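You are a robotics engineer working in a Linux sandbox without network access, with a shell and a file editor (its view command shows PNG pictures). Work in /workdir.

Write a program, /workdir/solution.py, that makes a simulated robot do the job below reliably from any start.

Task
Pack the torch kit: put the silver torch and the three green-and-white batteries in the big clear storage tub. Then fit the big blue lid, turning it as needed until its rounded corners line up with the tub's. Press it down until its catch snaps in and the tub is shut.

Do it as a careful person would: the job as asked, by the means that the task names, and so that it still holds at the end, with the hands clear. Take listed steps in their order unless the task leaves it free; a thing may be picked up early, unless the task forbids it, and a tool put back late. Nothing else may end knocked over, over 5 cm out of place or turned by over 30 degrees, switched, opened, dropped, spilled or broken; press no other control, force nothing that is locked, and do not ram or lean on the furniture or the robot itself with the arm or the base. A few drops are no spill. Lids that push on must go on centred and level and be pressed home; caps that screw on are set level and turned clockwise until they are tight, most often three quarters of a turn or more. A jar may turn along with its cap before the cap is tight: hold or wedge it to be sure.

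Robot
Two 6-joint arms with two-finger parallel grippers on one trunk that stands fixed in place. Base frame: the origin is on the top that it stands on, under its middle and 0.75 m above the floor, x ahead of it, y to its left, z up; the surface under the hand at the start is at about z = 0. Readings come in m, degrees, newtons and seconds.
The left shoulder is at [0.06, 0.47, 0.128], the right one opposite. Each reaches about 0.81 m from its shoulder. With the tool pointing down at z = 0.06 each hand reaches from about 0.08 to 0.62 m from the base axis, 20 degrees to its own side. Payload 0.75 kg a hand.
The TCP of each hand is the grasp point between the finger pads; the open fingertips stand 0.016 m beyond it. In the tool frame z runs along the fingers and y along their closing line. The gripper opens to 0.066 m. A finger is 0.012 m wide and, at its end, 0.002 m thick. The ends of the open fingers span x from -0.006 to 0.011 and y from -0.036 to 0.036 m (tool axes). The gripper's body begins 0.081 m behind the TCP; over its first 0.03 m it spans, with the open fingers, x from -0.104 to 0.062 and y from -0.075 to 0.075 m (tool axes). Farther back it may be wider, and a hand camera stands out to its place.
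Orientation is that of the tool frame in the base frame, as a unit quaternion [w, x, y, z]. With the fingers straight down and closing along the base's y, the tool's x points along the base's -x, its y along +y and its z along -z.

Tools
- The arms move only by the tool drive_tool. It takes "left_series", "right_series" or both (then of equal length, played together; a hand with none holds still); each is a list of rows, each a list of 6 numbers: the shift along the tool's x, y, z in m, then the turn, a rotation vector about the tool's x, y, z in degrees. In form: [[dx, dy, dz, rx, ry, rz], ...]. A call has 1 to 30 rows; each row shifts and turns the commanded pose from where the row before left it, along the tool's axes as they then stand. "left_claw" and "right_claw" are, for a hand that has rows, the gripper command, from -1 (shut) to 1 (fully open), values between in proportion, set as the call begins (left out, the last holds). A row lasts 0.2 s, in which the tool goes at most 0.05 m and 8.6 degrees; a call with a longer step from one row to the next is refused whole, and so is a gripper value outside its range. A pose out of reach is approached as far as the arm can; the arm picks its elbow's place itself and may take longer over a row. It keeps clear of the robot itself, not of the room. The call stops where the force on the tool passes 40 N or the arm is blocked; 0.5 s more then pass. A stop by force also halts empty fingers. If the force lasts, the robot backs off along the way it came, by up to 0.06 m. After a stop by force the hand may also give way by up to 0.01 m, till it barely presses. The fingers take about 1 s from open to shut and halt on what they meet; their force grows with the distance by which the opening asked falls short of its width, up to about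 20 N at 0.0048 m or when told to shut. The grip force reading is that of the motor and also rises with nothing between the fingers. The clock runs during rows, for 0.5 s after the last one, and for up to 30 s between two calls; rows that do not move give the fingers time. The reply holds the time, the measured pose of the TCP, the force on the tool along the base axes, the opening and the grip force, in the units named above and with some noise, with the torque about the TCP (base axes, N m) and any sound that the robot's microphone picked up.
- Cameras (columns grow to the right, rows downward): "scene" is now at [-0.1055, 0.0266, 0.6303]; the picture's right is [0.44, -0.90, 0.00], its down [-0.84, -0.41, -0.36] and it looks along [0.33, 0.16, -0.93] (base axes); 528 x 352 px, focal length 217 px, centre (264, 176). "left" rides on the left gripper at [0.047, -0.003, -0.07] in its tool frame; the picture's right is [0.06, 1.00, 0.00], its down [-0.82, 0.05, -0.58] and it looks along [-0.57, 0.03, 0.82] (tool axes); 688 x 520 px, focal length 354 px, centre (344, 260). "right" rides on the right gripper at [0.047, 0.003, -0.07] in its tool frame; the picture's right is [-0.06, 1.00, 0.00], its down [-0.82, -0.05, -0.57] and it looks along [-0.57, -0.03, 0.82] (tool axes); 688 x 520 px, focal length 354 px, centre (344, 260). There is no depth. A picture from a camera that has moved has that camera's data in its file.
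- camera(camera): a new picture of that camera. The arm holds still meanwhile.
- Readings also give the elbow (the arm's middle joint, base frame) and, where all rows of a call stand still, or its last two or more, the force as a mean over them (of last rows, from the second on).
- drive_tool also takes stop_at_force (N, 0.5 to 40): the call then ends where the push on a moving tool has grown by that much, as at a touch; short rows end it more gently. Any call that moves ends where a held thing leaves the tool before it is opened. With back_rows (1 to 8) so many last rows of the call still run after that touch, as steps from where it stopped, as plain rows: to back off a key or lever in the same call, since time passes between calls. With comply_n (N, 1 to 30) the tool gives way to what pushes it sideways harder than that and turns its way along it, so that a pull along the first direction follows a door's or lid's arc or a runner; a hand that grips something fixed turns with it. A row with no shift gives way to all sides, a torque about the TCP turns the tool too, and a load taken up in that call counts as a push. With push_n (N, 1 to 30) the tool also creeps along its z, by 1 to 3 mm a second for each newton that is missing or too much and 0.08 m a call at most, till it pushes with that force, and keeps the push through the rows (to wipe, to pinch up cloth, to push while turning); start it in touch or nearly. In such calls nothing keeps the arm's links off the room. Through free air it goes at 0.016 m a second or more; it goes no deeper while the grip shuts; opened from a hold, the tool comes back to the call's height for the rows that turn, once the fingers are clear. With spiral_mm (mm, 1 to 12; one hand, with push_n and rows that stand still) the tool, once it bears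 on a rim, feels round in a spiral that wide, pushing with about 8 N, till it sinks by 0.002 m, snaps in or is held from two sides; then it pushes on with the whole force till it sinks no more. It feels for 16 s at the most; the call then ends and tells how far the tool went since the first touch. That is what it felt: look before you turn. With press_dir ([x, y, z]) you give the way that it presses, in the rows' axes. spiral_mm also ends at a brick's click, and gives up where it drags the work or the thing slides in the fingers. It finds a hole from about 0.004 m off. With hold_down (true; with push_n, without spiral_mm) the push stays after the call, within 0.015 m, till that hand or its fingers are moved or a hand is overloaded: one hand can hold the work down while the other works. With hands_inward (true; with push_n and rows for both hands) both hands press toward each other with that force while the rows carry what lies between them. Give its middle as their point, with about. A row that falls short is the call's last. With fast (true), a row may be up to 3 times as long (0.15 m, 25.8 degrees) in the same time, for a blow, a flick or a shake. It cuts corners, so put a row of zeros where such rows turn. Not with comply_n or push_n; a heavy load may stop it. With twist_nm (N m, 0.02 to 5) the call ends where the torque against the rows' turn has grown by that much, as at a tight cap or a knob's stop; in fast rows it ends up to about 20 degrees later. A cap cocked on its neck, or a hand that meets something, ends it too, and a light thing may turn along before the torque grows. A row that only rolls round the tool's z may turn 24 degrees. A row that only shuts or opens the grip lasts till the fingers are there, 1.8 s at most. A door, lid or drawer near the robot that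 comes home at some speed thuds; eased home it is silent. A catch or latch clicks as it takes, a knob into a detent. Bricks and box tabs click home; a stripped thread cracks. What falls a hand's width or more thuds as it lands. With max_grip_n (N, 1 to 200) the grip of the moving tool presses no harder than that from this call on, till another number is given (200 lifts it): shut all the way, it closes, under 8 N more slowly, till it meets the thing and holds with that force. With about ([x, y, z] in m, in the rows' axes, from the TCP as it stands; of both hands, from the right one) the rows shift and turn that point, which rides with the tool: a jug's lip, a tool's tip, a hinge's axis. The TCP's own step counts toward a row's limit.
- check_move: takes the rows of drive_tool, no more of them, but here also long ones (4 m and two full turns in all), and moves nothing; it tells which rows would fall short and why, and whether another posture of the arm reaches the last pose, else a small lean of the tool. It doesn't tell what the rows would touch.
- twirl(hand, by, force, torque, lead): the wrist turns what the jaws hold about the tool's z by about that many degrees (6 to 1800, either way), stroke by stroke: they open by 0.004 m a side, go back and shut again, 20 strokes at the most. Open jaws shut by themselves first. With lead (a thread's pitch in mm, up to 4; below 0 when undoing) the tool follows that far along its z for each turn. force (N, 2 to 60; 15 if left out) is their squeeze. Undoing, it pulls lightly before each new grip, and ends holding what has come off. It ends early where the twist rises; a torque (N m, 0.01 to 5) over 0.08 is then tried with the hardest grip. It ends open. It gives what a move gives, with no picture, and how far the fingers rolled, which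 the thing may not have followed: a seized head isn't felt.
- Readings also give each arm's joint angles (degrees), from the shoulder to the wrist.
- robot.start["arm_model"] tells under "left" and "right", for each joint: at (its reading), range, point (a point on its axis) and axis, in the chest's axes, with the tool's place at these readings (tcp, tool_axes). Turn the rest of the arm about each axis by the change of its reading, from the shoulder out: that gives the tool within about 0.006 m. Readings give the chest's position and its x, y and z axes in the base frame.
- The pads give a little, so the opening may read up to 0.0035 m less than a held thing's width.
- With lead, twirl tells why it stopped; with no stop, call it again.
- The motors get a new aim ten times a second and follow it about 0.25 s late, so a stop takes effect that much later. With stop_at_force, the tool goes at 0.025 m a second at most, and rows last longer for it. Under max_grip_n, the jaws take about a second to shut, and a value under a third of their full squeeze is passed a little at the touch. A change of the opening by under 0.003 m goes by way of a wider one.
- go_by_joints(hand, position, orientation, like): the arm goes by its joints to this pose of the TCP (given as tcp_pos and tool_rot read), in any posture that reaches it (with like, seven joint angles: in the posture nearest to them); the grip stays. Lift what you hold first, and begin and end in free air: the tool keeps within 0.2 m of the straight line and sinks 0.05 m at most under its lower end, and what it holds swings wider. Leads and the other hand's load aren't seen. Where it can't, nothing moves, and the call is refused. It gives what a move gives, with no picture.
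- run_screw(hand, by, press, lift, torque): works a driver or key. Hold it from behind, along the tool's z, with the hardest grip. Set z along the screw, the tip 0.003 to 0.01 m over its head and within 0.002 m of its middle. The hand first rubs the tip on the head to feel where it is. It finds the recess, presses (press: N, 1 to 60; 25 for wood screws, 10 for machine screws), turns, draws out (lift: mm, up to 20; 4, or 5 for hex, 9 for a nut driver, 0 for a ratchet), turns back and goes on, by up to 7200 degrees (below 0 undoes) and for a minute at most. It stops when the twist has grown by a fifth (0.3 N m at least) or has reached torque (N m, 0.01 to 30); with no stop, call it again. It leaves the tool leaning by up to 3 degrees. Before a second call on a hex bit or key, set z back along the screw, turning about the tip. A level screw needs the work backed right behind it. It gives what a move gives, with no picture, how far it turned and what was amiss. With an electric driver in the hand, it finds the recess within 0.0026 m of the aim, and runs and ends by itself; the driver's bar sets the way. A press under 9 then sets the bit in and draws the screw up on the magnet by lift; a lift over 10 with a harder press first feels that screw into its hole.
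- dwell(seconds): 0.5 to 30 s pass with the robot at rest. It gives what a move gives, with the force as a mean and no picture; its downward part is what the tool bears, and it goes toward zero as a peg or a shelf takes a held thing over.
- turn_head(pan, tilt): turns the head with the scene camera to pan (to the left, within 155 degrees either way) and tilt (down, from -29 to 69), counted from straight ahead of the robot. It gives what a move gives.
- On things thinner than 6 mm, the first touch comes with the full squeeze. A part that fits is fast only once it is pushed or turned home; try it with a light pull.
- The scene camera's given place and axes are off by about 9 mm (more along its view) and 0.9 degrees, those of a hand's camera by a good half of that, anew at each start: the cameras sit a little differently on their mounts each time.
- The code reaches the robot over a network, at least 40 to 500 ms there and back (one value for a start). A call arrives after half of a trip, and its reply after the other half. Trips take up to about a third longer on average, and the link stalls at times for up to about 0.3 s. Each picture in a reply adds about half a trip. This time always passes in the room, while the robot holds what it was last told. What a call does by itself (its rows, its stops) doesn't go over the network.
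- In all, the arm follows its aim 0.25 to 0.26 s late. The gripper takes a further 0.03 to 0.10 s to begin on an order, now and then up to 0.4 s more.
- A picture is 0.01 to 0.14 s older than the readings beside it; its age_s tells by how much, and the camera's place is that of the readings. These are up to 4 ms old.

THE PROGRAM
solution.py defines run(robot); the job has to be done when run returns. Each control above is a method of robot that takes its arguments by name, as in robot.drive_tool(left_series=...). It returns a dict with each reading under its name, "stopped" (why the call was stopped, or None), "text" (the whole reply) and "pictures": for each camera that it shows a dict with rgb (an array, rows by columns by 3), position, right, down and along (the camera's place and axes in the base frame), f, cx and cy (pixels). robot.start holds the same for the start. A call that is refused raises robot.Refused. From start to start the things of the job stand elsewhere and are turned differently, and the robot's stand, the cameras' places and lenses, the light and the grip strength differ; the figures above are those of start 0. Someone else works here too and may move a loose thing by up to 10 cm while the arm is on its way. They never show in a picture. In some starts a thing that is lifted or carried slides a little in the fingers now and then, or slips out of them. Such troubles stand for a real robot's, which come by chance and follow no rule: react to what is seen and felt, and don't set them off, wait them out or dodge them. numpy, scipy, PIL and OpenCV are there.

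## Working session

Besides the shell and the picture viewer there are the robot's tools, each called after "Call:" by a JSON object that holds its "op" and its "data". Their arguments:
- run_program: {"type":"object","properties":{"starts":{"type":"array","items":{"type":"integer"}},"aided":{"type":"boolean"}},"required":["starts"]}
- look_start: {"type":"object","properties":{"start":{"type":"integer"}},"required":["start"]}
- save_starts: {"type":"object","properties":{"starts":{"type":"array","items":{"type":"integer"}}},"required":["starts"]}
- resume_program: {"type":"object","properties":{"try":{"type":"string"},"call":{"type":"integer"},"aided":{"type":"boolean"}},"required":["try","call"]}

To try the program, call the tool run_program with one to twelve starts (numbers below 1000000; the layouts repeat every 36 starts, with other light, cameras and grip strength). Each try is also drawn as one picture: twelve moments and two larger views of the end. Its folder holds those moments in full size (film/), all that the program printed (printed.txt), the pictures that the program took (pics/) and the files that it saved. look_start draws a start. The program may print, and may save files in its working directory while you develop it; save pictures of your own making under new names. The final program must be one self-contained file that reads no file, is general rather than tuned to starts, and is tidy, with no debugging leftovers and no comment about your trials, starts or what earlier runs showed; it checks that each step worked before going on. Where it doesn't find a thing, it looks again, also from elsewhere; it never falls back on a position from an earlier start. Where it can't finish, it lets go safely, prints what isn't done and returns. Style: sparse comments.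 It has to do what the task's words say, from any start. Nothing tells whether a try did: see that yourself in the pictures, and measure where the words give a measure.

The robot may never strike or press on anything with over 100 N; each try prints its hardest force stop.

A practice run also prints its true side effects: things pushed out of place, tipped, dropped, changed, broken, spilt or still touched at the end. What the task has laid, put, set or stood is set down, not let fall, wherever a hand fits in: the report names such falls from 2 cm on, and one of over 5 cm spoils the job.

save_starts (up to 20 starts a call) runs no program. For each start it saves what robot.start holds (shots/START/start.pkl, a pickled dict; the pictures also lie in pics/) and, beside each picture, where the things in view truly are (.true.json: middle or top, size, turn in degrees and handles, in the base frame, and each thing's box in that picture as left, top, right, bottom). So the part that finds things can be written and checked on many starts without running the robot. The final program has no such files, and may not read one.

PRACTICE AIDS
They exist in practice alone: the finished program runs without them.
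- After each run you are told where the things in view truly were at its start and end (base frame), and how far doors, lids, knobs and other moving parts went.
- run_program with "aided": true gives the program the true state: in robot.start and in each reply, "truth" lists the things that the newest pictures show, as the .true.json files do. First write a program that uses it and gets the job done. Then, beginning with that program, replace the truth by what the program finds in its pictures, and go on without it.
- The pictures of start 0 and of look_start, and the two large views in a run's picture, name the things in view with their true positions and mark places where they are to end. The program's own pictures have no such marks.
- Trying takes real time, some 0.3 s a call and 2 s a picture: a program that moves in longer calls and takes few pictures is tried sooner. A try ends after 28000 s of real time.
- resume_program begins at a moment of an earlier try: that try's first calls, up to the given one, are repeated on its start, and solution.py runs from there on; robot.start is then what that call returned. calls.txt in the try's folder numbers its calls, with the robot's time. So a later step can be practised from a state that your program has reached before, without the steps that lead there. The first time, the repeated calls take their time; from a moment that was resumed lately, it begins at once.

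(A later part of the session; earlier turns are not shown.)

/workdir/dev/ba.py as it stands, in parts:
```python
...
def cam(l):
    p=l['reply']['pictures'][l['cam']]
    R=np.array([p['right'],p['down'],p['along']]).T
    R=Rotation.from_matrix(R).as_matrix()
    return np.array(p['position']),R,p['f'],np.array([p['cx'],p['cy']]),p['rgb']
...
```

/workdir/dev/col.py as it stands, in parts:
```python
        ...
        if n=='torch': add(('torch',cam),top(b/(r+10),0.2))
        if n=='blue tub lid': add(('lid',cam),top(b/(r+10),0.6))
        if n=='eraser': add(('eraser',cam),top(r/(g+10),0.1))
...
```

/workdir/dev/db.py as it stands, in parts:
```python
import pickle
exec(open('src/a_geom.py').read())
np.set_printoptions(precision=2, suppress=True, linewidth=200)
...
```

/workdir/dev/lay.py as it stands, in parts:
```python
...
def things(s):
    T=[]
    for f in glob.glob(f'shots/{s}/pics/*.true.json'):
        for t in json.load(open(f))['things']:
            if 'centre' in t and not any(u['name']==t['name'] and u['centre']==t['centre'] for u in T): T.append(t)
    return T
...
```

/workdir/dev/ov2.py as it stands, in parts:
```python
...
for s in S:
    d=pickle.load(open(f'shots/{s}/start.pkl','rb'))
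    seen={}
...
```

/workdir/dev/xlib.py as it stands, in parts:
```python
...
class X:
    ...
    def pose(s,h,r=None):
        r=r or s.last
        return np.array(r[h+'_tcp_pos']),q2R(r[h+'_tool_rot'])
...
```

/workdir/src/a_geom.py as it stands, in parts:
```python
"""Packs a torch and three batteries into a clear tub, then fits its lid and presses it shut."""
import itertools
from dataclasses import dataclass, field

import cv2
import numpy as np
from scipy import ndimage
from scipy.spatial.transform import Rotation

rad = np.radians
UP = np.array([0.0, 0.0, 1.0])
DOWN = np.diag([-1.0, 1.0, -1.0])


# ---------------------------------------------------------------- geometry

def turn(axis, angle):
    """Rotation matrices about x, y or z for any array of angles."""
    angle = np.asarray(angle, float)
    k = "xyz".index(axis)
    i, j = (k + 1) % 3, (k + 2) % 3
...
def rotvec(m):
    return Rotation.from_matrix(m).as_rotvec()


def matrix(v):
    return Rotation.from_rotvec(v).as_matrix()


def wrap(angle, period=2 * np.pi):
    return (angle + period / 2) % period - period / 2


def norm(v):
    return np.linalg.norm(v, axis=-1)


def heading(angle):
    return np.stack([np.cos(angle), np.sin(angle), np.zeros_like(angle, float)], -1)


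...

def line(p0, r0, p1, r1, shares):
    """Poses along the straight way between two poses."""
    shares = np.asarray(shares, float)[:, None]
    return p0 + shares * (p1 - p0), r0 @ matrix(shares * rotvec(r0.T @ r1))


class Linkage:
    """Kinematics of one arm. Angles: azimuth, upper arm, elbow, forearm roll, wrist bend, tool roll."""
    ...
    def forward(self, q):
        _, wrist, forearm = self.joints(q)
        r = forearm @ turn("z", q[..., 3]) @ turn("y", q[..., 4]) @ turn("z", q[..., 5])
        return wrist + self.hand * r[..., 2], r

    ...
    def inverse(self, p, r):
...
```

```bash
cd /workdir && python - <<'E'
s=open('src/a_geom.py').read()
s=s.replace("""import itertools
from dataclasses import dataclass, field

import cv2
import numpy as np
from scipy import ndimage
from scipy.spatial.transform import Rotation
""","""from dataclasses import dataclass, replace
from functools import cached_property
from typing import Callable

import cv2
import numpy as np
from scipy import ndimage, optimize
from scipy.sparse.csgraph import dijkstra
from scipy.spatial import cKDTree
from scipy.spatial.transform import Rotation
""")
s=s.replace("""DOWN = np.diag([-1.0, 1.0, -1.0])
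""","""DOWN = np.diag([-1.0, 1.0, -1.0])

# Tub and lid are rounded squares; their rings are given as (half width, height).
SQUARENESS = 3.1
TUB_RINGS = ((0.119, 0.107), (0.119, 0.0937), (0.0934, 0.0037), (0.063, 0.0031))
LID_RINGS = ((0.1285, 0.0), (0.1285, 0.005), (0.125, 0.014))
TUB_TOP, TUB_FLOOR = 0.1085, 0.004
LID_SEAT, LID_TOP, LID_PANEL, LID_RIM = 0.100, 0.014, 0.004, 0.120
""")
s=s.replace('''def line(p0''','''def ramp(value, low, high):
    return np.clip((value - low) / (high - low), 0, 1)


def girth(x, y):
    """Half width of the rounded square that passes through a point."""
    return (np.abs(x) ** SQUARENESS + np.abs(y) ** SQUARENESS) ** (1 / SQUARENESS)


def ring(half, z, count=120):
    out = heading((np.arange(count) + 0.5) * 2 * np.pi / count)
    return out * (half / girth(out[:, 0], out[:, 1]))[:, None] + z * UP


def yaw_of(r):
    return np.arctan2(r[..., 1, 0], r[..., 0, 0])


def line(p0''')
open('src/a_geom.py','w').write(s)
E
cat > src/b_vision.py <<'E'


# ---------------------------------------------------------------- vision

class Eye:
    """A camera and its errors: six joint offsets of the arm that bears it, then the mount's shift and turn."""

    def __init__(self, name, start, linkage=None):
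        self.name, self.linkage = name, linkage
        self.error = np.zeros(12)
        self.spread = np.repeat([rad(2.0), 0.012, rad(1.0)], [6, 3, 3])
        if linkage:
            self.spread = np.repeat([rad(0.6), rad(1.7), 0.005, rad(0.5)], 3)
            p, r = tool_pose(start, name)
            position, axes = camera_pose(start["pictures"][name])
            self.mount = r.T @ (position - p), r.T @ axes

    def true_pose(self, position, axes, error):
        if self.linkage:
            r = axes @ self.mount[1].T
            p = position - r @ self.mount[0]
            p, r = self.linkage.forward(self.linkage.inverse(p, r) + error[:6])
            position, axes = p + r @ self.mount[0], r @ self.mount[1]
        return position + axes @ error[6:9], axes @ matrix(error[9:])


def tool_pose(reply, hand):
    w, x, y, z = reply[hand + "_tool_rot"]
    return np.array(reply[hand + "_tcp_pos"]), Rotation.from_quat([x, y, z, w]).as_matrix()


def camera_pose(data):
    return np.array(data["position"]), matrix(rotvec(np.array([data["right"], data["down"], data["along"]]).T))


class Picture:
    def __init__(self, eye, data):
        self.eye, self.read = eye, camera_pose(data)
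        self.f, self.centre = data["f"], np.array([data["cx"], data["cy"]]) - 0.5
        rgb = cv2.GaussianBlur(np.asarray(data["rgb"], np.float32), (0, 0), 0.7)
        wood = (rgb[..., 2] < 0.5 * rgb[..., 1]) & (rgb[..., 0] > rgb[..., 1])
        if wood.mean() > 0.05:
            red, green, _ = np.median(rgb[wood], axis=0)
            rgb = rgb * np.clip([95 / red, 68 / green, 68 / green], 0.6, 1.6).astype(np.float32)
        self.rgb = rgb
        self.r, self.g, self.b = cv2.split(rgb + 1)
        self.place()

    def place(self):
        self.position, self.axes = self.eye.true_pose(*self.read, self.eye.error)

    def project(self, points):
        local = (points - self.position) @ self.axes
        return self.f * local[..., :2] / np.maximum(local[..., 2:], 1e-3) + self.centre

    def sample(self, image, pixels):
        pixels = np.clip(pixels, -9, 9999).astype(np.float32)
        return cv2.remap(image, pixels[..., 0], pixels[..., 1], cv2.INTER_LINEAR)

    def flatten(self, feature, xs, ys, z):
        """A feature map seen from above, on the plane at height z; indexed by x, then y."""
        x, y = np.meshgrid(xs, ys, indexing="ij")
        return self.sample(getattr(self, feature), self.project(np.stack([x, y, np.full_like(x, z)], -1)))

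    @cached_property
    def wood(self):
        return ramp(self.b / self.g, 0.7, 0.5) * ramp(self.r / self.g, 1.1, 1.25) * (1 - self.orange)

    @cached_property
    def orange(self):
        return ramp(self.r / (self.g + 3), 1.52, 1.66) * ramp(self.r, 35, 50)

    @cached_property
    def green(self):
        return ramp((self.g - np.maximum(self.r, self.b)) / (self.g + 15), 0.02, 0.18)

    @cached_property
    def white(self):
        return ramp(np.minimum(self.r, self.b), 45, 125)

    @cached_property
    def silver(self):
        return ramp(self.b / self.r, 0.5, 1.1) * ramp(self.r, 35, 60)

    @cached_property
    def blue(self):
        return ramp((self.b - self.r) / (self.r + self.g + self.b + 20), 0.2, 0.36) * ramp(self.b / self.g, 1.1, 1.35)

    @cached_property
    def ridge(self):
        size = 2 * round(self.f / 90) + 1
        return ramp(cv2.morphologyEx(self.b, cv2.MORPH_TOPHAT, np.ones((size, size), np.uint8)), 3, 25)


def contrast(distance, band, surround=1.0):
    """Weights that favour the inside of an outline (distance below 0) and disfavour a band around it."""
    inside = ramp(distance, 0.001, -0.001)
    around = (1 - inside) * ramp(distance, band + 0.001, band - 0.001)
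    return inside / inside.sum() - surround * around / around.sum()


def tub_pattern(u, v):
    rim, _, floor, inner = (np.abs(girth(u, v) - half) for half, _ in TUB_RINGS)
    return [("ridge", 0.102, contrast(rim - 0.005, 0.012, 0.5)),
            ("ridge", 0.0035, contrast(np.minimum(floor, inner) - 0.004, 0.01, 0.5))]


def lid_pattern(u, v):
    return [("blue", 0.007, contrast(girth(u, v) - LID_RINGS[0][0], 0.025))]


def torch_pattern(u, v):
    radius = np.interp(u, [0.022, 0.047], [0.0147, 0.022])
    return [("silver", 0.019, contrast(np.maximum(np.abs(v) - radius, np.abs(u) - 0.084), 0.009))]


def battery_pattern(u, v):
    def part(middle, half):
        return contrast(np.maximum(np.abs(v) - 0.0072, np.abs(u - middle) - half), 0.005, 0.7)
    return [("green", 0.007, part(0.0135, 0.011)), ("white", 0.007, part(-0.0115, 0.014))]


def rim_points(picture, p, r, reach):
    """Points of the tub's rings, and where the picture shows the bright line of each."""
    model = np.array([ring(*size) for size in TUB_RINGS]) @ r.T + p
    pixels = picture.project(model)
    normals = outward(pixels)
    lines = picture.project(np.array([ring(*size, 500) for size in TUB_RINGS]) @ r.T + p)
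    apart = np.array([cKDTree(np.delete(lines, k, 0).reshape(-1, 2)).query(pixels[k])[0] for k in range(4)])
    model, pixels, normals = (a[apart > picture.f / 65] for a in (model, pixels, normals))
    steps, colours = profiles(picture, pixels, normals, reach)
    light = colours[..., 2]
    middle, before, after = light[:, 12:-12], light[:, :-24], light[:, 24:]
    strength = 2 * middle - light[:, 2:-22] - light[:, 22:-2] - 6 * (steps / reach) ** 2
    seen = (middle - np.maximum(before, after) > 3) & (colours[:, 12:-12, 0] > 0.55 * middle)
    return strongest(model, pixels, normals, steps, strength, seen & (np.minimum(before, after) > 5))


def outline_points(picture, p, r, reach):
    """Points of the lid's silhouette, and where the blue ends in the picture."""
    model = np.array([ring(*size) for size in LID_RINGS]) @ r.T + p
    pixels = picture.project(model)
    normals = outward(pixels)[1]
    outer = (pixels * normals).sum(-1).argmax(0), np.arange(len(normals))
    steps, colours = profiles(picture, pixels[outer], normals, reach)
    blue = (colours[..., 2] - colours[..., 0]) / (colours.sum(-1) + 20)
    edge = (colours[..., 2] - 2.6 * colours[..., 0]) / (colours[..., 2] + 2.6 * colours[..., 0] + 250)
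    seen = (blue[:, :-24] > 0.28) & (blue[:, :-24] - blue[:, 24:] > 0.17) & (colours[:, 24:].sum(-1) > 75)
    return strongest(model[outer], pixels[outer], normals, steps, (edge[:, 9:-15] - edge[:, 15:-9]) * seen, seen)


def outward(pixels):
    along = np.roll(pixels, -1, -2) - np.roll(pixels, 1, -2)
    normals = along[..., ::-1] * [1, -1] / (norm(along)[..., None] + 1e-9)
    return normals * np.sign((normals * (pixels - pixels.mean(-2, keepdims=True))).sum())


def profiles(picture, pixels, normals, reach):
    steps = np.arange(-reach - 3, reach + 3.01, 0.25)
    across = pixels[:, None] + steps[:, None] * normals[:, None]
    along = normals[:, None, ::-1] * [1, -1]
    if not len(pixels):
        return steps[12:-12], np.zeros((0, len(steps), 3))
    colours = np.mean([picture.sample(picture.rgb, across + k * along) for k in (-1.5, 0, 1.5)], 0)
    return steps[12:-12], ndimage.gaussian_filter1d(colours, 1.5, axis=1)


def strongest(model, pixels, normals, steps, strength, seen):
    best = strength.argmax(1)
    keep = seen[np.arange(len(best)), best] & (best > 0) & (best < len(steps) - 1)
    return model[keep], (pixels + steps[best, None] * normals)[keep], normals[keep]


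@dataclass(frozen=True)
class Kind:
    name: str
    pattern: Callable
    half_length: float
    period: float
    step: float
    least_score: float
    edges: Callable = None
    half_width: float = 0.0
    height: float = 0.0


TUB = Kind("tub", tub_pattern, 0.14, np.pi / 2, 0.004, 0.2, rim_points)
LID = Kind("lid", lid_pattern, 0.15, np.pi / 2, 0.005, 0.5, outline_points)
TORCH = Kind("torch", torch_pattern, 0.084, 2 * np.pi, 0.002, 0.5, half_width=0.0147, height=0.018)
BATTERY = Kind("battery", battery_pattern, 0.025, 2 * np.pi, 0.001, 0.3, half_width=0.007, height=0.007)


@dataclass(eq=False)
class Thing:
    kind: Kind
    p: np.ndarray
    r: np.ndarray
    score: float = 0.0
    information: np.ndarray = None


def search(picture, kind, low, high, coarse=1, lift=0.0):
    """All places between two corners where a kind of thing seems to lie, the likeliest first."""
    step = kind.step * coarse
    pad = int((1.15 * kind.half_length + 0.012) / step)
    xs, ys = (np.arange(a - pad * step, b + pad * step, step) for a, b in zip(low[:2], high[:2]))
    u, v = np.mgrid[-pad:pad + 1, -pad:pad + 1] * step
    maps = [picture.flatten(feature, xs, ys, z + lift) for feature, z, _ in kind.pattern(u, v)]
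    yaws = np.arange(0, kind.period - 1e-6, rad(6 * coarse))
    scores = np.ones((len(yaws), len(xs), len(ys)), np.float32)
    for score, c, s in zip(scores, np.cos(yaws), np.sin(yaws)):
        for flat, (_, _, weights) in zip(maps, kind.pattern(c * u + s * v, c * v - s * u)):
            score *= np.maximum(cv2.filter2D(flat, -1, weights.astype(np.float32)), 0) ** (1 / len(maps))
    scores = scores[:, pad:-pad, pad:-pad]
    best = scores.max(0)
    peaks = np.argwhere((best == ndimage.maximum_filter(best, 9)) & (best > kind.least_score))
    found = []
    for i, j in sorted(peaks, key=lambda at: -best[tuple(at)])[:12]:
        k = scores[:, i, j].argmax()
        a, b, c = scores[np.arange(k - 1, k + 2) % len(yaws), i, j]
        yaw = yaws[k] + yaws[1] * (a - c) / (2 * (a - 2 * b + c) - 1e-9)
        p = np.array([xs[i + pad], ys[j + pad], kind.height + lift])
        if all(norm(p - other.p) > 0.5 * kind.half_length for other in found):
            found.append(Thing(kind, p, turn("z", yaw), float(b)))
    return found


def fit(thing, pictures, shift, tilt, reaches=(8, 5, 3, 2, 2), upright=False):
    """Refines the pose of the tub or lid on its edges; the score is the number of edge points that agree."""
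    spread = np.repeat([shift, tilt], 3) * ([1, 1, 1e-3, 1e-3, 1e-3, 1] if upright else 1)
    p, r = thing.p, thing.r
    for reach in reaches:
        matches = [thing.kind.edges(picture, p, r, reach) for picture in pictures]
        models = [(points - p) @ r for points, _, _ in matches]
        for _ in range(3):
            misses, slopes = [], []
            for picture, model, (_, pixels, normals) in zip(pictures, models, matches):
                arms = model @ r.T
                seen = picture.project(p + arms)
                depth = (p + arms - picture.position) @ picture.axes[:, 2]
                lean = (normals * (seen - picture.centre)).sum(-1) / picture.f
                slope = np.column_stack([normals, -lean]) @ picture.axes.T * (picture.f / depth)[:, None]
                misses.append((normals * (seen - pixels)).sum(-1))
                slopes.append(np.hstack([slope, np.cross(arms, slope)]))
            miss, slope = np.concatenate(misses), np.vstack(slopes)
            weight = 1 / (1 + (miss / (0.25 * reach)) ** 2) / (0.3 * reach) ** 2
            information = slope.T @ (weight[:, None] * slope)
            strayed = np.concatenate([p - thing.p, rotvec(r @ thing.r.T)])
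            change = -np.linalg.solve(information + np.diag(spread ** -2.0),
                                      slope.T @ (weight * miss) + strayed / spread ** 2)
            p, r = p + change[:3], matrix(change[3:]) @ r
    return Thing(thing.kind, p, r, float((np.abs(miss) < 0.7).sum()), information)


def sight_tub(picture, guess):
    """The tub's pose as one picture shows it, errors of the camera included."""
    starts = [guess] + search(picture, TUB, guess.p - 0.12, guess.p + 0.12)[:1]
    tub = max((fit(start, [picture], 0.02, rad(4)) for start in starts), key=lambda t: t.score)
    return tub if tub.score > 110 else None


def calibrate(sightings, tub):
    """Finds the errors of cameras and arms that make all sightings of the tub agree. Gives the tub's pose."""
    eyes = list(dict.fromkeys(picture.eye for picture, _ in sightings))
    spread = np.concatenate([eye.spread for eye in eyes] + [np.ones(3)])
    noise = np.diag(np.repeat([0.0012, rad(0.17)], 3) ** 2)
    terms = [(picture, (seen.p - picture.position) @ picture.axes, picture.axes.T @ seen.r,
              np.linalg.inv(np.linalg.cholesky(4 * np.linalg.inv(seen.information + np.eye(6)) + noise)))
             for picture, seen in sightings]

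    def misses(scaled):
        x = scaled * spread
        out = [scaled[:-3]]
        for picture, p, r, whiten in terms:
            k = 12 * eyes.index(picture.eye)
            position, axes = picture.eye.true_pose(*picture.read, x[k:k + 12])
            r = axes @ r
            twist = wrap(yaw_of(r) - x[-1], TUB.period)
            out.append(whiten @ np.concatenate([position + axes @ p - [x[-3], x[-2], 0], [-r[1, 2], r[0, 2], twist]]))
        return np.concatenate(out)

    first = np.concatenate([eye.error for eye in eyes] + [tub.p[:2], [yaw_of(tub.r)]])
    x = optimize.least_squares(misses, first / spread, loss="soft_l1", f_scale=2, x_scale="jac", ftol=1e-5).x * spread
    for k, eye in enumerate(eyes):
        eye.error = x[12 * k:12 * k + 12]
    for (picture, p, r, _), (_, seen) in zip(terms, sightings):
        picture.place()
        seen.p, seen.r = picture.position + picture.axes @ p, picture.axes @ r
    return Thing(TUB, np.array([x[-3], x[-2], 0.0]), turn("z", x[-1]))
E
cat > dev/t_scene.py <<'E'
import pickle,sys,time
exec(open('src/a_geom.py').read()+open('src/b_vision.py').read())
sys.path.insert(0,'dev'); from lay import things,STARTS
np.set_printoptions(precision=2, suppress=True, linewidth=200)
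TUB=replace(TUB,least_score=0.05)
for s in STARTS+[36,37,73,84,109,1009]:
    S=pickle.load(open(f'shots/{s}/start.pkl','rb')); T=things(s); t0=time.time()
    eye=Eye('scene',S); pic=Picture(eye,S['pictures']['scene']); out='%4d'%s
    c=search(pic,TUB,[0.05,-0.5],[0.4,0.5]); tub=sight_tub(pic,c[0])
    tt=[t for t in T if 'storage' in t['name']][0]
    out+=' tub %.2f/%.2f'%(c[0].score,c[1].score if len(c)>1 else 0)
    if tub is None: print(out,'NO FIT',fit(c[0],[pic],.02,.07).score); continue
    out+=' n%d'%tub.score
    tub=calibrate([(pic,tub)],c[0]); off=tub.p[:2]-tt['centre'][:2]; out+=' e%s'%(off*1e3).round()
    for kind,name,co in ((LID,'blue tub lid',1),(TORCH,'torch',2),(BATTERY,'battery',2)):
        tr=[t for t in T if t['name']==name and (name!='battery' or t['centre'][1]>0)]
        c=search(pic,replace(kind,least_score=0.1),[-0.1,-0.7],[0.42,0.7],co)
        d=[min([norm(f.p[:2]-off-t['centre'][:2]) for t in tr]+[9]) for f in c]
        out+=' | %s '%name[:3]+' '.join('%.2f(%d)'%(f.score,e*1e3) for f,e in list(zip(c,d))[:len(tr)] if e<0.03)+' F%.2f'%max([f.score for f,e in zip(c,d) if e>0.06]+[0])
    print(out,'%.1fs'%(time.time()-t0))
E
python dev/t_scene.py
```

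```text
   0 tub 0.44/0.12 n184 e[ 0. -5.] | blu 0.95(6) F0.15 | tor 0.59(3) F0.40 | bat 0.71(1) 0.71(4) 0.44(5) F0.28 2.3s
   1 tub 0.65/0.12 n207 e[-3.  7.] | blu 0.94(4) F0.00 | tor 0.61(8) F0.44 | bat 0.71(5) 0.62(6) 0.59(4) F0.00 2.1s
   2 tub 0.47/0.13 n171 e[ 5. -1.] | blu 0.95(2) F0.12 | tor 0.59(11) F0.40 | bat 0.69(4) 0.65(4) 0.63(5) F0.26 1.8s
   3 tub 0.55/0.15 n192 e[-4. -3.] | blu 0.95(4) F0.00 | tor 0.66(5) F0.35 | bat 0.73(6) 0.72(5) 0.69(4) F0.15 2.3s
   4 tub 0.69/0.16 n207 e[-1. -3.] | blu 0.95(4) F0.00 | tor 0.50(3) F0.41 | bat 0.71(9) 0.68(6) 0.60(6) F0.27 2.8s
   5 tub 0.46/0.15 n201 e[-12.   1.] | blu  F0.96 | tor 0.69(17) F0.43 | bat 0.72(6) 0.64(10) 0.48(11) F0.30 2.7s
   6 tub 0.56/0.13 n191 e[-23.   2.] | blu 0.95(4) F0.00 | tor 0.77(8) F0.38 | bat 0.77(3) 0.74(0) 0.74(3) F0.29 2.8s
   7 tub 0.49/0.11 n164 e[ 53. -11.] | blu 0.83(6) F0.18 | tor 0.55(4) F0.34 | bat 0.67(11) 0.63(12) 0.56(6) F0.00 2.8s
   8 tub 0.66/0.14 n206 e[-6.  1.] | blu  F0.96 | tor 0.78(5) F0.43 | bat 0.74(3) 0.68(3) 0.66(4) F0.27 2.4s
   9 tub 0.70/0.14 n203 e[-2. -3.] | blu 0.95(2) F0.24 | tor 0.67(4) F0.42 | bat 0.78(1) 0.74(2) 0.69(0) F0.25 2.6s
  10 tub 0.49/0.11 n167 e[11.  7.] | blu 0.95(5) F0.00 | tor 0.67(1) F0.42 | bat 0.70(2) 0.70(1) 0.69(3) F0.33 2.2s
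  11 tub 0.62/0.15 n200 e[9. 1.] | blu 0.95(4) F0.23 | tor 0.59(8) F0.38 | bat 0.65(7) 0.57(6) F0.33 2.9s
  48 tub 0.55/0.12 n203 e[-5. -0.] | blu  F0.95 | tor 0.73(6) F0.37 | bat 0.76(2) 0.72(3) 0.69(3) F0.25 2.5s
  13 tub 0.73/0.17 n210 e[-9.  1.] | blu 0.94(5) F0.24 | tor 0.72(4) F0.39 | bat 0.71(1) 0.71(3) 0.58(4) F0.29 2.5s
  14 tub 0.49/0.10 n171 e[ 60. -18.] | blu 0.84(7) F0.00 | tor 0.57(9) F0.49 | bat 0.75(8) 0.75(10) 0.73(6) F0.18 3.0s
  15 tub 0.60/0.13 n200 e[ 4. -2.] | blu 0.95(5) F0.24 | tor 0.62(1) F0.34 | bat 0.73(5) 0.71(4) 0.66(4) F0.29 2.7s
  16 tub 0.54/0.16 n178 e[-16.   9.] | blu 0.95(3) F0.00 | tor 0.53(5) F0.40 | bat 0.67(0) 0.63(1) 0.63(1) F0.33 2.4s
  17 tub 0.69/0.13 n205 e[ 3. -6.] | blu 0.96(2) F0.48 | tor 0.55(4) F0.37 | bat 0.64(2) 0.63(1) 0.42(1) F0.25 2.3s
  18 tub 0.24/0.12 n191 e[ -6. -16.] | blu 0.95(1) F0.14 | tor 0.48(5) F0.37 | bat 0.69(3) 0.66(4) 0.63(3) F0.33 2.5s
  19 tub 0.65/0.12 n202 e[-3.  8.] | blu 0.93(3) F0.00 | tor 0.61(3) F0.38 | bat 0.76(4) 0.68(1) 0.62(3) F0.00 2.5s
  20 tub 0.56/0.12 n204 e[-13.   4.] | blu 0.95(3) F0.00 | tor 0.55(3) F0.38 | bat 0.73(6) 0.73(2) 0.70(3) F0.35 2.6s
  21 tub 0.48/0.13 n177 e[-6. -4.] | blu 0.96(6) F0.00 | tor 0.60(7) F0.34 | bat 0.74(9) 0.74(7) 0.72(7) F0.30 2.6s
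  22 tub 0.56/0.12 n170 e[49. 19.] | blu 0.84(5) F0.00 | tor 0.69(5) F0.43 | bat 0.70(12) 0.67(8) F0.00 2.2s
  23 tub 0.73/0.13 n206 e[-8. -4.] | blu 0.95(2) F0.00 | tor 0.70(9) F0.35 | bat 0.72(5) 0.69(4) 0.63(6) F0.00 2.2s
  24 tub 0.42/0.13 n178 e[-5. -6.] | blu 0.95(1) F0.42 | tor 0.50(5) F0.36 | bat 0.64(3) 0.62(3) 0.61(1) F0.23 2.4s
  25 tub 0.53/0.12 n182 e[-1.  0.] | blu 0.94(3) F0.22 | tor 0.55(10) F0.44 | bat 0.70(7) 0.68(3) 0.49(5) F0.33 2.3s
  26 tub 0.64/0.13 n203 e[-3. -3.] | blu 0.94(3) F0.20 | tor 0.51(6) F0.35 | bat 0.71(1) 0.69(1) 0.66(4) F0.26 2.2s
  27 tub 0.55/0.15 n174 e[-10.   1.] | blu 0.89(3) F0.00 | tor 0.62(7) F0.36 | bat 0.74(3) 0.69(6) 0.65(1) F0.32 2.8s
  28 tub 0.47/0.10 n173 e[ 8. 18.] | blu 0.95(3) F0.20 | tor 0.70(3) F0.34 | bat 0.71(2) 0.64(4) 0.63(2) F0.26 2.8s
  29 tub 0.50/0.09 n170 e[ 12. -10.] | blu 0.92(3) F0.00 | tor 0.65(2) F0.32 | bat 0.76(1) 0.72(4) 0.69(1) F0.35 2.4s
  30 tub 0.54/0.13 n178 e[ -7. -17.] | blu 0.95(1) F0.00 | tor 0.68(9) F0.36 | bat 0.72(7) 0.65(1) 0.65(4) F0.30 2.6s
  31 tub 0.50/0.15 n163 e[7. 7.] | blu 0.94(3) F0.23 | tor 0.49(5) F0.33 | bat 0.66(6) 0.66(6) 0.59(8) F0.30 2.3s
  32 tub 0.57/0.12 n187 e[-7. -1.] | blu 0.96(3) F0.00 | tor 0.58(3) F0.35 | bat 0.77(7) 0.76(5) 0.60(4) F0.00 2.5s
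  33 tub 0.54/0.12 n182 e[-4.  4.] | blu 0.95(1) F0.00 | tor 0.70(10) F0.44 | bat 0.76(4) 0.74(3) 0.70(6) F0.00 2.4s
  34 tub 0.44/0.17 n176 e[-1.  3.] | blu 0.93(6) F0.00 | tor 0.55(7) F0.33 | bat 0.79(5) 0.71(3) 0.65(1) F0.00 2.9s
  35 tub 0.63/0.14 n208 e[-7.  2.] | blu 0.95(3) F0.10 | tor 0.64(3) F0.33 | bat 0.70(4) 0.69(2) 0.58(7) F0.30 2.9s
  36 tub 0.57/0.14 n201 e[ 3. -8.] | blu 0.95(2) F0.25 | tor 0.65(5) F0.44 | bat 0.73(2) 0.71(1) 0.39(3) F0.29 2.4s
  37 tub 0.72/0.14 n207 e[-10.  10.] | blu 0.93(4) F0.00 | tor 0.61(3) F0.48 | bat 0.69(3) 0.65(1) 0.59(4) F0.00 2.2s
  73 tub 0.74/0.14 n204 e[ -3. -13.] | blu 0.96(3) F0.12 | tor 0.68(7) F0.38 | bat 0.72(3) 0.65(3) 0.60(1) F0.00 2.5s
  84 tub 0.57/0.12 n203 e[ -4. -11.] | blu  F0.95 | tor 0.73(9) F0.34 | bat 0.74(7) 0.68(6) 0.65(8) F0.24 2.4s
 109 tub 0.66/0.16 n206 e[ 12. -11.] | blu 0.96(2) F0.00 | tor 0.65(5) F0.39 | bat 0.74(4) 0.66(5) 0.59(4) F0.16 2.7s
1009 tub 0.77/0.14 n205 e[-2. 11.] | blu 0.94(4) F0.00 | tor 0.62(7) F0.42 | bat 0.71(2) 0.63(3) 0.57(1) F0.00 2.6s
```

```bash
cd /workdir && python - <<'E'
s=open('src/b_vision.py').read()
s=s.replace('''def contrast(distance, band, surround=1.0):
    """Weights that favour the inside of an outline (distance below 0) and disfavour a band around it."""
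    inside = ramp(distance, 0.001, -0.001)
    around = (1 - inside) * ramp(distance, band + 0.001, band - 0.001)
''','''def contrast(distance, band, surround=1.0, side=True):
    """Weights that favour the inside of an outline (distance below 0) and disfavour a band around it."""
    inside = ramp(distance, 0.001, -0.001)
    around = (1 - inside) * ramp(distance, band + 0.001, band - 0.001) * side
''')
s=s.replace('''    return [("silver", 0.019, contrast(np.maximum(np.abs(v) - radius, np.abs(u) - 0.084), 0.009))]''',
'''    distance = np.maximum(np.abs(v) - radius, np.abs(u) - 0.084)
    return [("silver", 0.019, contrast(distance, 0.012, side=side)) for side in (v > 0, v < 0)]''')
s=s.replace('''    starts = [guess] + search(picture, TUB, guess.p - 0.12, guess.p + 0.12)[:1]
    tub = max((fit(start, [picture], 0.02, rad(4)) for start in starts), key=lambda t: t.score)
''','''    starts = [guess]
    for rough in search(picture, TUB, guess.p - 0.12, guess.p + 0.12)[:1]:
        rough = fit(rough, [picture], 0.015, rad(3), (8, 5))
        starts += [replace(rough, r=matrix(rad(4) * lean) @ rough.r) for lean in [0 * UP, *heading(np.arange(6.0))]]
    tub = max((fit(start, [picture], 0.02, rad(5), (4, 3, 2, 2)) for start in starts), key=lambda t: t.score)
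''')
open('src/b_vision.py','w').write(s)
E
python dev/t_scene.py | cut -c1-150
cat > dev/t_cal.py <<'E'
import pickle,sys,time
exec(open('src/a_geom.py').read()+open('src/b_vision.py').read())
np.set_printoptions(precision=2, suppress=True, linewidth=200)
S=pickle.load(open('shots/6/start.pkl','rb')); L=pickle.load(open('runs/015_start6/log.pkl','rb'))
K={h:Linkage(S['arm_model'][h],np.array(S['chest position'])) for h in ('left','right')}
E={h:Eye(h,S,K.get(h)) for h in ('left','right','scene')}
V=[l for l in L if l['tag']=='view']; V=V[:16]+V[28:]
pic=Picture(E['scene'],S['pictures']['scene']); tub=search(pic,TUB,[0.05,-0.5],[0.4,0.5])[0]
sights=[(pic,sight_tub(pic,tub))]; tub=calibrate(sights,tub)
for l in V:
    t0=time.time(); pic=Picture(E[l['cam']],l['reply']['pictures'][l['cam']]); s=sight_tub(pic,tub)
    if s is None: print('none'); continue
    pre=(s.p-tub.p)*1e3; t1=time.time()
    sights.append((pic,s)); tub=calibrate(sights,tub); e=pic.eye.error
    print(l['cam'],int(s.score),pre.round(),(tub.p*1e3)[:2].round(1),np.degrees(e[:6]),e[6:9]*1e3,'%.1f %.1f'%(t1-t0,time.time()-t1))
print(np.array([np.r_[(s.p-tub.p)*1e3,np.degrees(rotvec(s.r@tub.r.T))] for _,s in sights]))
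E
python dev/t_cal.py
```

```text
   0 tub 0.44/0.12 n187 e[ 0. -6.] | blu 0.95(6) F0.16 | tor 0.65(4) F0.41 | bat 0.73(1) 0.72(4) 0.44(4) F0.28 3.8s
   1 tub 0.65/0.12 n207 e[-4.  7.] | blu 0.94(3) F0.00 | tor 0.63(9) F0.34 | bat 0.71(6) 0.62(4) 0.59(4) F0.00 3.5s
   2 tub 0.47/0.13 n173 e[ 5. -2.] | blu 0.95(2) F0.12 | tor 0.61(11) F0.29 | bat 0.69(4) 0.66(4) 0.63(5) F0.26 3.6s
   3 tub 0.55/0.15 n194 e[-4. -3.] | blu 0.95(5) F0.00 | tor 0.70(5) F0.37 | bat 0.73(6) 0.72(5) 0.69(4) F0.15 3.6s
   4 tub 0.69/0.16 n207 e[-1. -3.] | blu 0.95(4) F0.00 | tor 0.54(3) F0.27 | bat 0.71(9) 0.68(6) 0.60(6) F0.27 4.0s
   5 tub 0.46/0.15 n202 e[-13.   1.] | blu  F0.96 | tor 0.73(12) F0.41 | bat 0.72(6) 0.64(10) 0.48(10) F0.30 3.6s
   6 tub 0.56/0.13 n193 e[-23.   2.] | blu 0.95(3) F0.00 | tor 0.80(8) F0.40 | bat 0.78(3) 0.75(1) 0.74(4) F0.29 3.6s
   7 tub 0.49/0.11 n176 e[ -7. -11.] | blu 0.96(2) F0.13 | tor 0.59(2) F0.35 | bat 0.67(3) 0.64(2) 0.57(3) F0.19 3.4s
   8 tub 0.66/0.14 n206 e[-6.  1.] | blu  F0.96 | tor 0.81(5) F0.33 | bat 0.74(3) 0.67(3) 0.66(4) F0.27 3.3s
   9 tub 0.70/0.14 n204 e[-3. -2.] | blu 0.95(2) F0.24 | tor 0.70(5) F0.34 | bat 0.77(0) 0.72(3) 0.68(2) F0.25 3.6s
  10 tub 0.49/0.11 n169 e[12.  7.] | blu 0.95(5) F0.00 | tor 0.69(2) F0.43 | bat 0.70(1) 0.70(3) 0.69(3) F0.33 3.1s
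  11 tub 0.62/0.15 n201 e[9. 0.] | blu 0.95(4) F0.23 | tor 0.59(8) F0.37 | bat 0.66(6) 0.57(4) F0.33 3.2s
  48 tub 0.55/0.12 n203 e[-4. -0.] | blu  F0.95 | tor 0.76(5) F0.33 | bat 0.76(1) 0.73(3) 0.69(4) F0.25 3.2s
  13 tub 0.73/0.17 n210 e[-9.  1.] | blu 0.94(5) F0.24 | tor 0.76(8) F0.34 | bat 0.71(1) 0.71(2) 0.58(4) F0.29 3.1s
  14 tub 0.49/0.10 n173 e[  4. -17.] | blu 0.95(5) F0.00 | tor 0.65(9) F0.47 | bat 0.75(4) 0.73(6) 0.73(2) F0.26 3.2s
  15 tub 0.60/0.13 n200 e[ 3. -2.] | blu 0.95(4) F0.24 | tor 0.65(0) F0.37 | bat 0.74(6) 0.70(4) 0.67(4) F0.29 3.4s
  16 tub 0.54/0.16 n179 e[-16.   9.] | blu 0.95(3) F0.00 | tor 0.56(5) F0.33 | bat 0.67(0) 0.64(1) 0.63(1) F0.33 3.6s
  17 tub 0.69/0.13 n205 e[ 3. -6.] | blu 0.96(2) F0.47 | tor 0.55(1) F0.27 | bat 0.64(3) 0.63(1) 0.42(1) F0.25 3.1s
  18 tub 0.24/0.12 n193 e[ -5. -16.] | blu 0.95(3) F0.15 | tor 0.51(8) F0.35 | bat 0.69(3) 0.66(4) 0.63(1) F0.33 3.8s
  19 tub 0.65/0.12 n203 e[-4.  7.] | blu 0.93(4) F0.00 | tor 0.67(1) F0.41 | bat 0.75(5) 0.68(3) 0.61(2) F0.00 3.0s
  20 tub 0.56/0.12 n204 e[-14.   4.] | blu 0.95(3) F0.00 | tor 0.58(3) F0.42 | bat 0.72(6) 0.72(4) 0.70(3) F0.35 3.4s
  21 tub 0.48/0.13 n179 e[-6. -4.] | blu 0.95(6) F0.00 | tor 0.61(6) F0.31 | bat 0.75(6) 0.73(8) 0.71(6) F0.30 3.2s
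  22 tub 0.56/0.12 n181 e[-4. 15.] | blu 0.91(4) F0.00 | tor 0.77(3) F0.43 | bat 0.72(5) 0.67(4) 0.65(7) F0.26 3.1s
  23 tub 0.73/0.13 n206 e[-8. -4.] | blu 0.95(2) F0.00 | tor 0.75(9) F0.35 | bat 0.71(5) 0.69(4) 0.62(6) F0.00 3.5s
  24 tub 0.42/0.13 n179 e[-5. -5.] | blu 0.95(1) F0.42 | tor 0.53(5) F0.30 | bat 0.64(3) 0.62(2) 0.62(1) F0.23 3.5s
  25 tub 0.53/0.12 n180 e[-1.  1.] | blu 0.94(2) F0.22 | tor 0.58(5) F0.43 | bat 0.69(6) 0.68(3) 0.49(5) F0.33 3.4s
  26 tub 0.64/0.13 n204 e[-3. -2.] | blu 0.94(4) F0.20 | tor 0.54(2) F0.30 | bat 0.70(1) 0.70(1) 0.66(4) F0.27 3.1s
  27 tub 0.55/0.15 n175 e[-10.   1.] | blu 0.89(3) F0.00 | tor 0.68(7) F0.37 | bat 0.73(3) 0.68(8) 0.64(2) F0.32 3.2s
  28 tub 0.47/0.10 n174 e[ 8. 18.] | blu 0.95(2) F0.19 | tor 0.74(2) F0.36 | bat 0.71(1) 0.64(4) 0.63(2) F0.26 2.9s
  29 tub 0.50/0.09 n171 e[ 13. -10.] | blu 0.92(3) F0.00 | tor 0.64(2) F0.31 | bat 0.76(1) 0.72(4) 0.69(1) F0.35 3.2s
  30 tub 0.54/0.13 n178 e[ -6. -17.] | blu 0.95(1) F0.00 | tor 0.70(5) F0.31 | bat 0.72(7) 0.65(1) 0.65(4) F0.30 3.3s
  31 tub 0.50/0.15 n165 e[7. 6.] | blu 0.94(4) F0.23 | tor 0.52(5) F0.29 | bat 0.67(6) 0.66(6) 0.59(8) F0.30 3.3s
  32 tub 0.57/0.12 n188 e[-8. -1.] | blu 0.96(3) F0.00 | tor 0.61(3) F0.36 | bat 0.77(7) 0.76(6) 0.60(5) F0.00 3.3s
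  33 tub 0.54/0.12 n183 e[-4.  4.] | blu 0.96(1) F0.00 | tor 0.74(10) F0.33 | bat 0.76(4) 0.74(5) 0.69(6) F0.00 3.5s
  34 tub 0.44/0.17 n178 e[-2.  3.] | blu 0.93(5) F0.00 | tor 0.59(8) F0.29 | bat 0.77(4) 0.71(1) 0.65(1) F0.00 3.2s
  35 tub 0.63/0.14 n208 e[-6.  2.] | blu 0.95(3) F0.11 | tor 0.64(3) F0.28 | bat 0.71(4) 0.69(1) 0.58(7) F0.30 3.0s
  36 tub 0.57/0.14 n201 e[ 3. -8.] | blu 0.95(2) F0.25 | tor 0.71(4) F0.40 | bat 0.73(2) 0.72(0) 0.39(2) F0.29 3.3s
  37 tub 0.72/0.14 n207 e[-10.  10.] | blu 0.93(3) F0.00 | tor 0.63(3) F0.49 | bat 0.69(3) 0.64(1) 0.59(4) F0.00 3.2s
  73 tub 0.74/0.14 n205 e[ -3. -13.] | blu 0.96(3) F0.12 | tor 0.69(8) F0.28 | bat 0.72(3) 0.66(4) 0.59(2) F0.00 3.1s
  84 tub 0.57/0.12 n204 e[ -5. -11.] | blu  F0.95 | tor 0.76(6) F0.27 | bat 0.75(6) 0.69(7) 0.65(7) F0.24 2.5s
 109 tub 0.66/0.16 n206 e[ 11. -11.] | blu 0.96(2) F0.00 | tor 0.67(6) F0.38 | bat 0.73(5) 0.67(5) 0.58(5) F0.15 3.0s
1009 tub 0.77/0.14 n205 e[-2. 11.] | blu 0.94(4) F0.00 | tor 0.66(7) F0.27 | bat 0.71(3) 0.63(3) 0.57(1) F0.00 2.9s
left 307 [ 15. -15.   3.] [282.9 -78.4] [-0.16 -0.11 -0.    1.28  1.37 -0.26] [-0.73 -1.11 -2.84] 0.7 0.1
left 320 [ 5. -2.  2.] [285.  -77.8] [-0.12 -0.12 -0.03  1.39  1.76  0.03] [-1.38  1.43 -1.83] 0.9 0.2
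left 299 [ 3. -2.  3.] [287.1 -77.6] [-0.28 -0.15  0.07  1.81  1.67 -0.73] [-0.66  1.44 -1.99] 0.8 0.2
left 318 [ 0. -1.  0.] [287.  -77.8] [-0.28 -0.16  0.09  1.81  1.64 -0.78] [-0.79  0.99 -2.08] 0.9 0.2
left 298 [-0.  0.  1.] [287.1 -77.6] [-0.28 -0.13  0.07  1.83  1.65 -0.8 ] [-0.65  0.91 -2.16] 0.8 0.1
left 218 [ 1. -0. -1.] [287.1 -76.8] [-0.29 -0.04  0.04  1.88  1.69 -0.74] [-0.39  0.66 -3.27] 0.9 0.3
left 253 [ 0. -0. -1.] [287.1 -76.6] [-0.28 -0.06  0.06  1.89  1.69 -0.74] [-0.45  0.68 -3.45] 0.9 0.3
left 339 [-0.  1.  1.] [287.3 -76.8] [-0.29 -0.03  0.03  1.9   1.69 -0.77] [-0.5   0.73 -3.31] 0.8 0.2
left 243 [-0. -0. -1.] [287.2 -76.5] [-0.28 -0.08  0.09  1.9   1.67 -0.74] [-0.44  0.74 -3.4 ] 0.7 0.3
left 284 [-1.  0.  0.] [287.4 -76.8] [-0.27 -0.12  0.14  1.9   1.58 -0.59] [-0.09  1.24 -3.08] 0.9 0.4
left 298 [-0. -0.  0.] [287.4 -76.8] [-0.27 -0.13  0.16  1.9   1.58 -0.6 ] [-0.07  1.19 -3.11] 0.8 0.4
left 306 [0. 0. 1.] [287.3 -76.8] [-0.26 -0.12  0.15  1.88  1.59 -0.59] [-0.15  1.18 -3.14] 0.8 0.4
left 341 [-0. -0. -0.] [287.4 -77. ] [-0.26 -0.13  0.15  1.9   1.57 -0.56] [-0.08  1.37 -2.98] 0.8 0.4
left 210 [-0. -1. -1.] [287.3 -76.9] [-0.26 -0.16  0.18  1.89  1.57 -0.56] [ 0.05  1.33 -3.01] 0.7 0.4
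left 298 [0. 0. 0.] [287.3 -76.9] [-0.26 -0.14  0.17  1.88  1.56 -0.56] [ 0.01  1.33 -3.09] 0.8 0.5
left 306 [-1.  1.  1.] [287.3 -77. ] [-0.26 -0.12  0.16  1.89  1.56 -0.57] [-0.    1.39 -3.11] 0.9 0.6
right 200 [ 3. -3. 14.] [293.  -74.9] [ 0.49  0.57  0.33 -1.43 -0.83  0.75] [-3.38  3.83 10.34] 0.9 2.8
right 297 [-2. -3.  1.] [292.3 -75.4] [ 0.58  0.44  0.08 -1.07 -0.59  0.52] [-1.43  2.73 12.52] 0.9 1.7
right 274 [ -2. -14.  -5.] [290.7 -76.8] [ 0.67  0.02 -0.42 -1.15 -0.45  0.76] [ 2.03  2.95 18.91] 0.7 2.1
right 252 [1. 1. 1.] [291.8 -77. ] [ 0.5   0.29 -0.62 -1.08 -0.32  0.33] [ 1.58  2.22 18.13] 0.7 1.5
[[-0.5   0.01  0.53  0.29 -0.13  0.02]
 [-0.14  0.12 -0.08 -0.32 -0.11 -0.08]
 [ 0.06  0.54  0.09  0.01  0.05 -0.2 ]
 [ 0.63  0.17  0.63  0.16 -0.07  0.19]
 [ 0.31 -0.15  0.15  0.08 -0.03 -0.14]
 [-0.05  0.89  0.55  0.11 -0.12 -0.22]
 [ 0.31 -0.69 -0.15 -0.35  0.17  0.12]
 [ 0.31 -0.35 -0.5  -0.21  0.08 -0.19]
 [-0.11  0.81  0.17  0.06  0.01 -0.13]
 [-0.03  0.01 -1.08 -0.03  0.11 -0.04]
 [-0.43  0.36 -0.06  0.17  0.43 -0.04]
 [ 0.12 -0.29  0.51  0.   -0.04 -0.15]
 [ 0.02  0.09  0.43 -0.35 -0.06 -0.17]
 [-0.32  0.11 -0.51  0.1   0.16 -0.13]
 [-0.33 -0.71 -1.06  0.08 -0.39  0.19]
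 [ 0.27  0.26 -0.25 -0.12  0.03  0.08]
 [-0.6   0.81  0.61 -0.07 -0.14 -0.02]
 [-0.26 -0.03 -0.57  0.34  0.61  0.26]
 [ 0.11 -0.23 -0.18 -0.26 -0.02  0.13]
 [ 0.18 -1.86  0.24 -0.04 -0.02  0.16]
 [ 0.16  0.    0.44  0.24  0.16 -0.01]]
```

```bash
cd /workdir && cat >> dev/t_cal.py <<'E'
pics=[p for p,_ in sights]
for nm,ps in (('scene',pics[:1]),('left',pics[1:17]),('right-tubviews',pics[17:]),('right-lidviews',[Picture(E['right'],l['reply']['pictures']['right']) for l in [l for l in L if l['tag']=='view'][16:28]])):
  base=LID_RINGS
  for sc in (0.97,0.98,0.99,1,1.01,1.02,1.03):
    LID_RINGS=tuple((a*sc,z) for a,z in base)
    lid=fit(Thing(LID,np.array([0.291,-0.368,0]),np.eye(3)),ps,0.02,0.05,(12,8,5,3,2,2))
    print(nm,sc,lid.score,lid.p*1e3,np.degrees(rotvec(lid.r)))
  LID_RINGS=base
E
python dev/t_cal.py | tail -28
```

```text
scene 0.97 115.0 [ 287.58 -360.37    8.91] [0.86 0.99 0.05]
scene 0.98 115.0 [ 291.11 -363.89    2.91] [0.9  0.98 0.07]
scene 0.99 115.0 [ 294.57 -367.34   -3.02] [0.88 1.   0.08]
scene 1 115.0 [ 298.12 -370.9    -9.08] [0.89 1.01 0.11]
scene 1.01 115.0 [ 301.8  -374.64  -15.44] [0.88 0.97 0.08]
scene 1.02 115.0 [ 305.41 -378.19  -21.56] [0.85 0.98 0.14]
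scene 1.03 115.0 [ 309.1  -381.86  -27.85] [0.84 0.94 0.16]
left 0.97 510.0 [ 293.66 -362.46    3.77] [ 0.43 -0.42  0.23]
left 0.98 561.0 [ 294.69 -364.83    1.8 ] [ 0.4  -0.13  0.31]
left 0.99 542.0 [ 295.76 -367.2    -0.36] [0.29 0.23 0.22]
left 1 431.0 [ 297.   -367.85   -1.68] [0.25 0.65 0.04]
left 1.01 417.0 [ 298.44 -366.89   -1.65] [ 0.39  0.94 -0.07]
left 1.02 403.0 [ 299.73 -367.2    -1.7 ] [0.82 1.02 0.12]
left 1.03 385.0 [ 301.08 -366.8    -1.74] [1.05 1.15 0.06]
right-tubviews 0.97 46.0 [ 293.58 -364.68    1.05] [ 0.62 -1.06 -0.58]
right-tubviews 0.98 48.0 [ 294.4  -366.04   -0.34] [ 0.96 -0.76 -0.47]
right-tubviews 0.99 51.0 [ 295.82 -366.82   -0.95] [ 0.33 -0.03 -0.42]
right-tubviews 1 51.0 [ 296.79 -368.15   -2.12] [0.23 0.39 0.06]
right-tubviews 1.01 58.0 [ 296.12 -369.5    -4.46] [ 0.37 -0.76  0.66]
right-tubviews 1.02 54.0 [ 296.44 -370.65   -6.08] [ 0.4  -0.9   0.98]
right-tubviews 1.03 54.0 [ 297.02 -371.76   -7.6 ] [ 0.39 -0.84  1.16]
right-lidviews 0.97 532.0 [ 290.81 -368.31    0.29] [ 0.1  -0.35  0.31]
right-lidviews 0.98 660.0 [ 292.14 -369.05   -0.85] [0.26 0.19 0.72]
right-lidviews 0.99 816.0 [ 293.31 -370.19   -2.19] [0.53 0.58 0.66]
right-lidviews 1 809.0 [ 294.57 -370.89   -3.46] [0.78 0.99 0.81]
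right-lidviews 1.01 582.0 [ 295.83 -371.78   -4.76] [1.09 1.39 1.04]
right-lidviews 1.02 478.0 [ 297.07 -372.68   -5.96] [1.41 1.72 1.19]
right-lidviews 1.03 434.0 [ 298.64 -368.15   -9.21] [-1.69  2.2  -0.69]
```

```bash
cd /workdir && cat > dev/t_cal2.py <<'E'
import pickle,sys,time
exec(open('src/a_geom.py').read()+open('src/b_vision.py').read())
np.set_printoptions(precision=2, suppress=True, linewidth=200)
S=pickle.load(open('shots/6/start.pkl','rb')); L=pickle.load(open('runs/015_start6/log.pkl','rb'))
K={h:Linkage(S['arm_model'][h],np.array(S['chest position'])) for h in ('left','right')}
V=[l for l in L if l['tag']=='view']; LV=V[16:28]; V=V[:16]+V[28:]
base=TUB_RINGS
for sc in (0.99,1,1.0075,1.015,1.025):
    TUB_RINGS=tuple((a*sc,(z-0.003)*sc+0.003) for a,z in base)
    E={h:Eye(h,S,K.get(h)) for h in ('left','right','scene')}
    tub=Thing(TUB,np.array([0.29,-0.08,0]),np.eye(3))
    pics=[Picture(E['scene'],S['pictures']['scene'])]+[Picture(E[l['cam']],l['reply']['pictures'][l['cam']]) for l in V]
    sights=[(p,sight_tub(p,tub)) for p in pics]; tub=calibrate(sights,tub)
    r=np.array([np.r_[(s.p-tub.p)*1e3,np.degrees(rotvec(s.r@tub.r.T))] for _,s in sights])
    print(sc,tub.p*1e3,'rms',r[1:17].std(0))
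    for h in E: e=E[h].error; print('   ',h,np.degrees(e[:6]),e[6:9]*1e3,np.degrees(e[9:]))
    for nm,ps in (('scene',pics[:1]),('left',pics[1:17]),('right',[Picture(E['right'],l['reply']['pictures']['right']) for l in LV])):
        lid=fit(Thing(LID,np.array([0.291,-0.368,0]),np.eye(3)),ps,0.02,0.05,(12,8,5,3,2,2)); print('    lid',nm,lid.score,lid.p*1e3,np.degrees(rotvec(lid.r)))
E
python dev/t_cal2.py
```

```text
0.99 [291.79 -77.18   0.  ] rms [0.36 0.67 0.79 0.2  0.21 0.15]
    left [ 0.04  0.09 -0.07  1.97  1.5  -0.83] [-0.58  1.15  0.97] [ 0.02 -0.52 -0.44]
    right [ 0.52  0.24 -0.53 -1.11 -0.37  0.36] [ 1.81  1.79 21.35] [-0.1   0.23  0.18]
    scene [0. 0. 0. 0. 0. 0.] [  0.11 -13.37  25.25] [ 0.53  0.05 -0.18]
    lid scene 115.0 [ 301.65 -371.92  -15.35] [0.88 1.   0.08]
    lid left 421.0 [ 298.45 -364.71   -1.8 ] [0.48 0.9  0.07]
    lid right 581.0 [ 295.82 -372.     -4.91] [1.14 1.33 0.99]
1 [292.1  -77.28   0.  ] rms [0.56 0.5  0.53 0.18 0.36 0.14]
    left [ 0.04  0.18 -0.2   2.01  1.54 -0.79] [-0.1   1.52 -3.04] [ 0.01 -0.55 -0.46]
    right [ 0.45  0.29 -0.6  -1.07 -0.33  0.31] [ 1.59  2.25 18.05] [-0.09  0.25  0.2 ]
    scene [0. 0. 0. 0. 0. 0.] [ -0.48 -13.32  18.42] [ 0.54  0.06 -0.17]
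    lid scene 115.0 [ 298.4  -371.32   -9.29] [0.89 0.99 0.01]
    lid left 413.0 [ 297.   -369.05   -2.13] [0.24 0.6  0.13]
    lid right 812.0 [ 294.57 -371.09   -3.46] [0.78 1.01 0.78]
1.0075 [291.64 -77.11   0.  ] rms [ 0.33  0.41  0.36  0.18  0.17 21.83]
    left [ 0.07  0.07 -0.15  1.96  1.6  -0.82] [-0.51  1.77 -5.36] [ 0.02 -0.51 -0.43]
    right [ 0.49  0.29 -0.59 -1.05 -0.36  0.27] [ 1.51  2.55 15.45] [-0.11  0.26  0.19]
    scene [0. 0. 0. 0. 0. 0.] [ -0.66 -12.53  12.95] [ 0.56  0.03 -0.18]
    lid scene 115.0 [ 295.45 -370.56   -4.8 ] [0.89 0.97 0.05]
    lid left 480.0 [ 295.94 -369.61   -0.63] [0.24 0.35 0.15]
    lid right 881.0 [ 293.5  -370.14   -2.43] [0.55 0.72 0.76]
1.015 [291.83 -76.96   0.  ] rms [ 0.39  0.38  0.4   0.17  0.17 21.84]
    left [ 0.11  0.05 -0.17  1.96  1.64 -0.81] [-0.47  1.97 -8.06] [ 0.01 -0.5  -0.43]
    right [ 0.48  0.32 -0.7  -1.05 -0.27  0.28] [ 1.69  2.78 13.28] [-0.1   0.23  0.18]
    scene [0. 0. 0. 0. 0. 0.] [ -1.61 -12.19   7.94] [ 0.59  0.05 -0.23]
    lid scene 115.0 [ 293.25 -369.96   -0.21] [0.84 0.95 0.1 ]
    lid left 500.0 [ 295.43 -370.41    0.8 ] [0.3  0.03 0.33]
    lid right 742.0 [ 292.78 -369.4    -1.18] [0.3  0.42 0.82]
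1.025 [291.   -77.12   0.  ] rms [0.53 0.49 0.61 0.18 0.2  0.15]
    left [ 0.06  0.01 -0.17  1.95  1.69 -0.8 ] [ -0.34   2.22 -11.74] [ 0.   -0.51 -0.43]
    right [ 0.44  0.24 -0.66 -0.95 -0.25  0.33] [ 2.06  4.06 10.22] [0.04 0.22 0.17]
    scene [0. 0. 0. 0. 0. 0.] [ -2.04 -10.78   0.96] [ 0.63  0.06 -0.23]
    lid scene 115.0 [ 289.21 -369.53    5.43] [0.81 0.87 0.06]
    lid left 469.0 [ 293.38 -371.12    2.84] [ 0.35 -0.42  0.21]
    lid right 584.0 [ 290.94 -368.57    0.32] [0.19 0.1  0.62]
```

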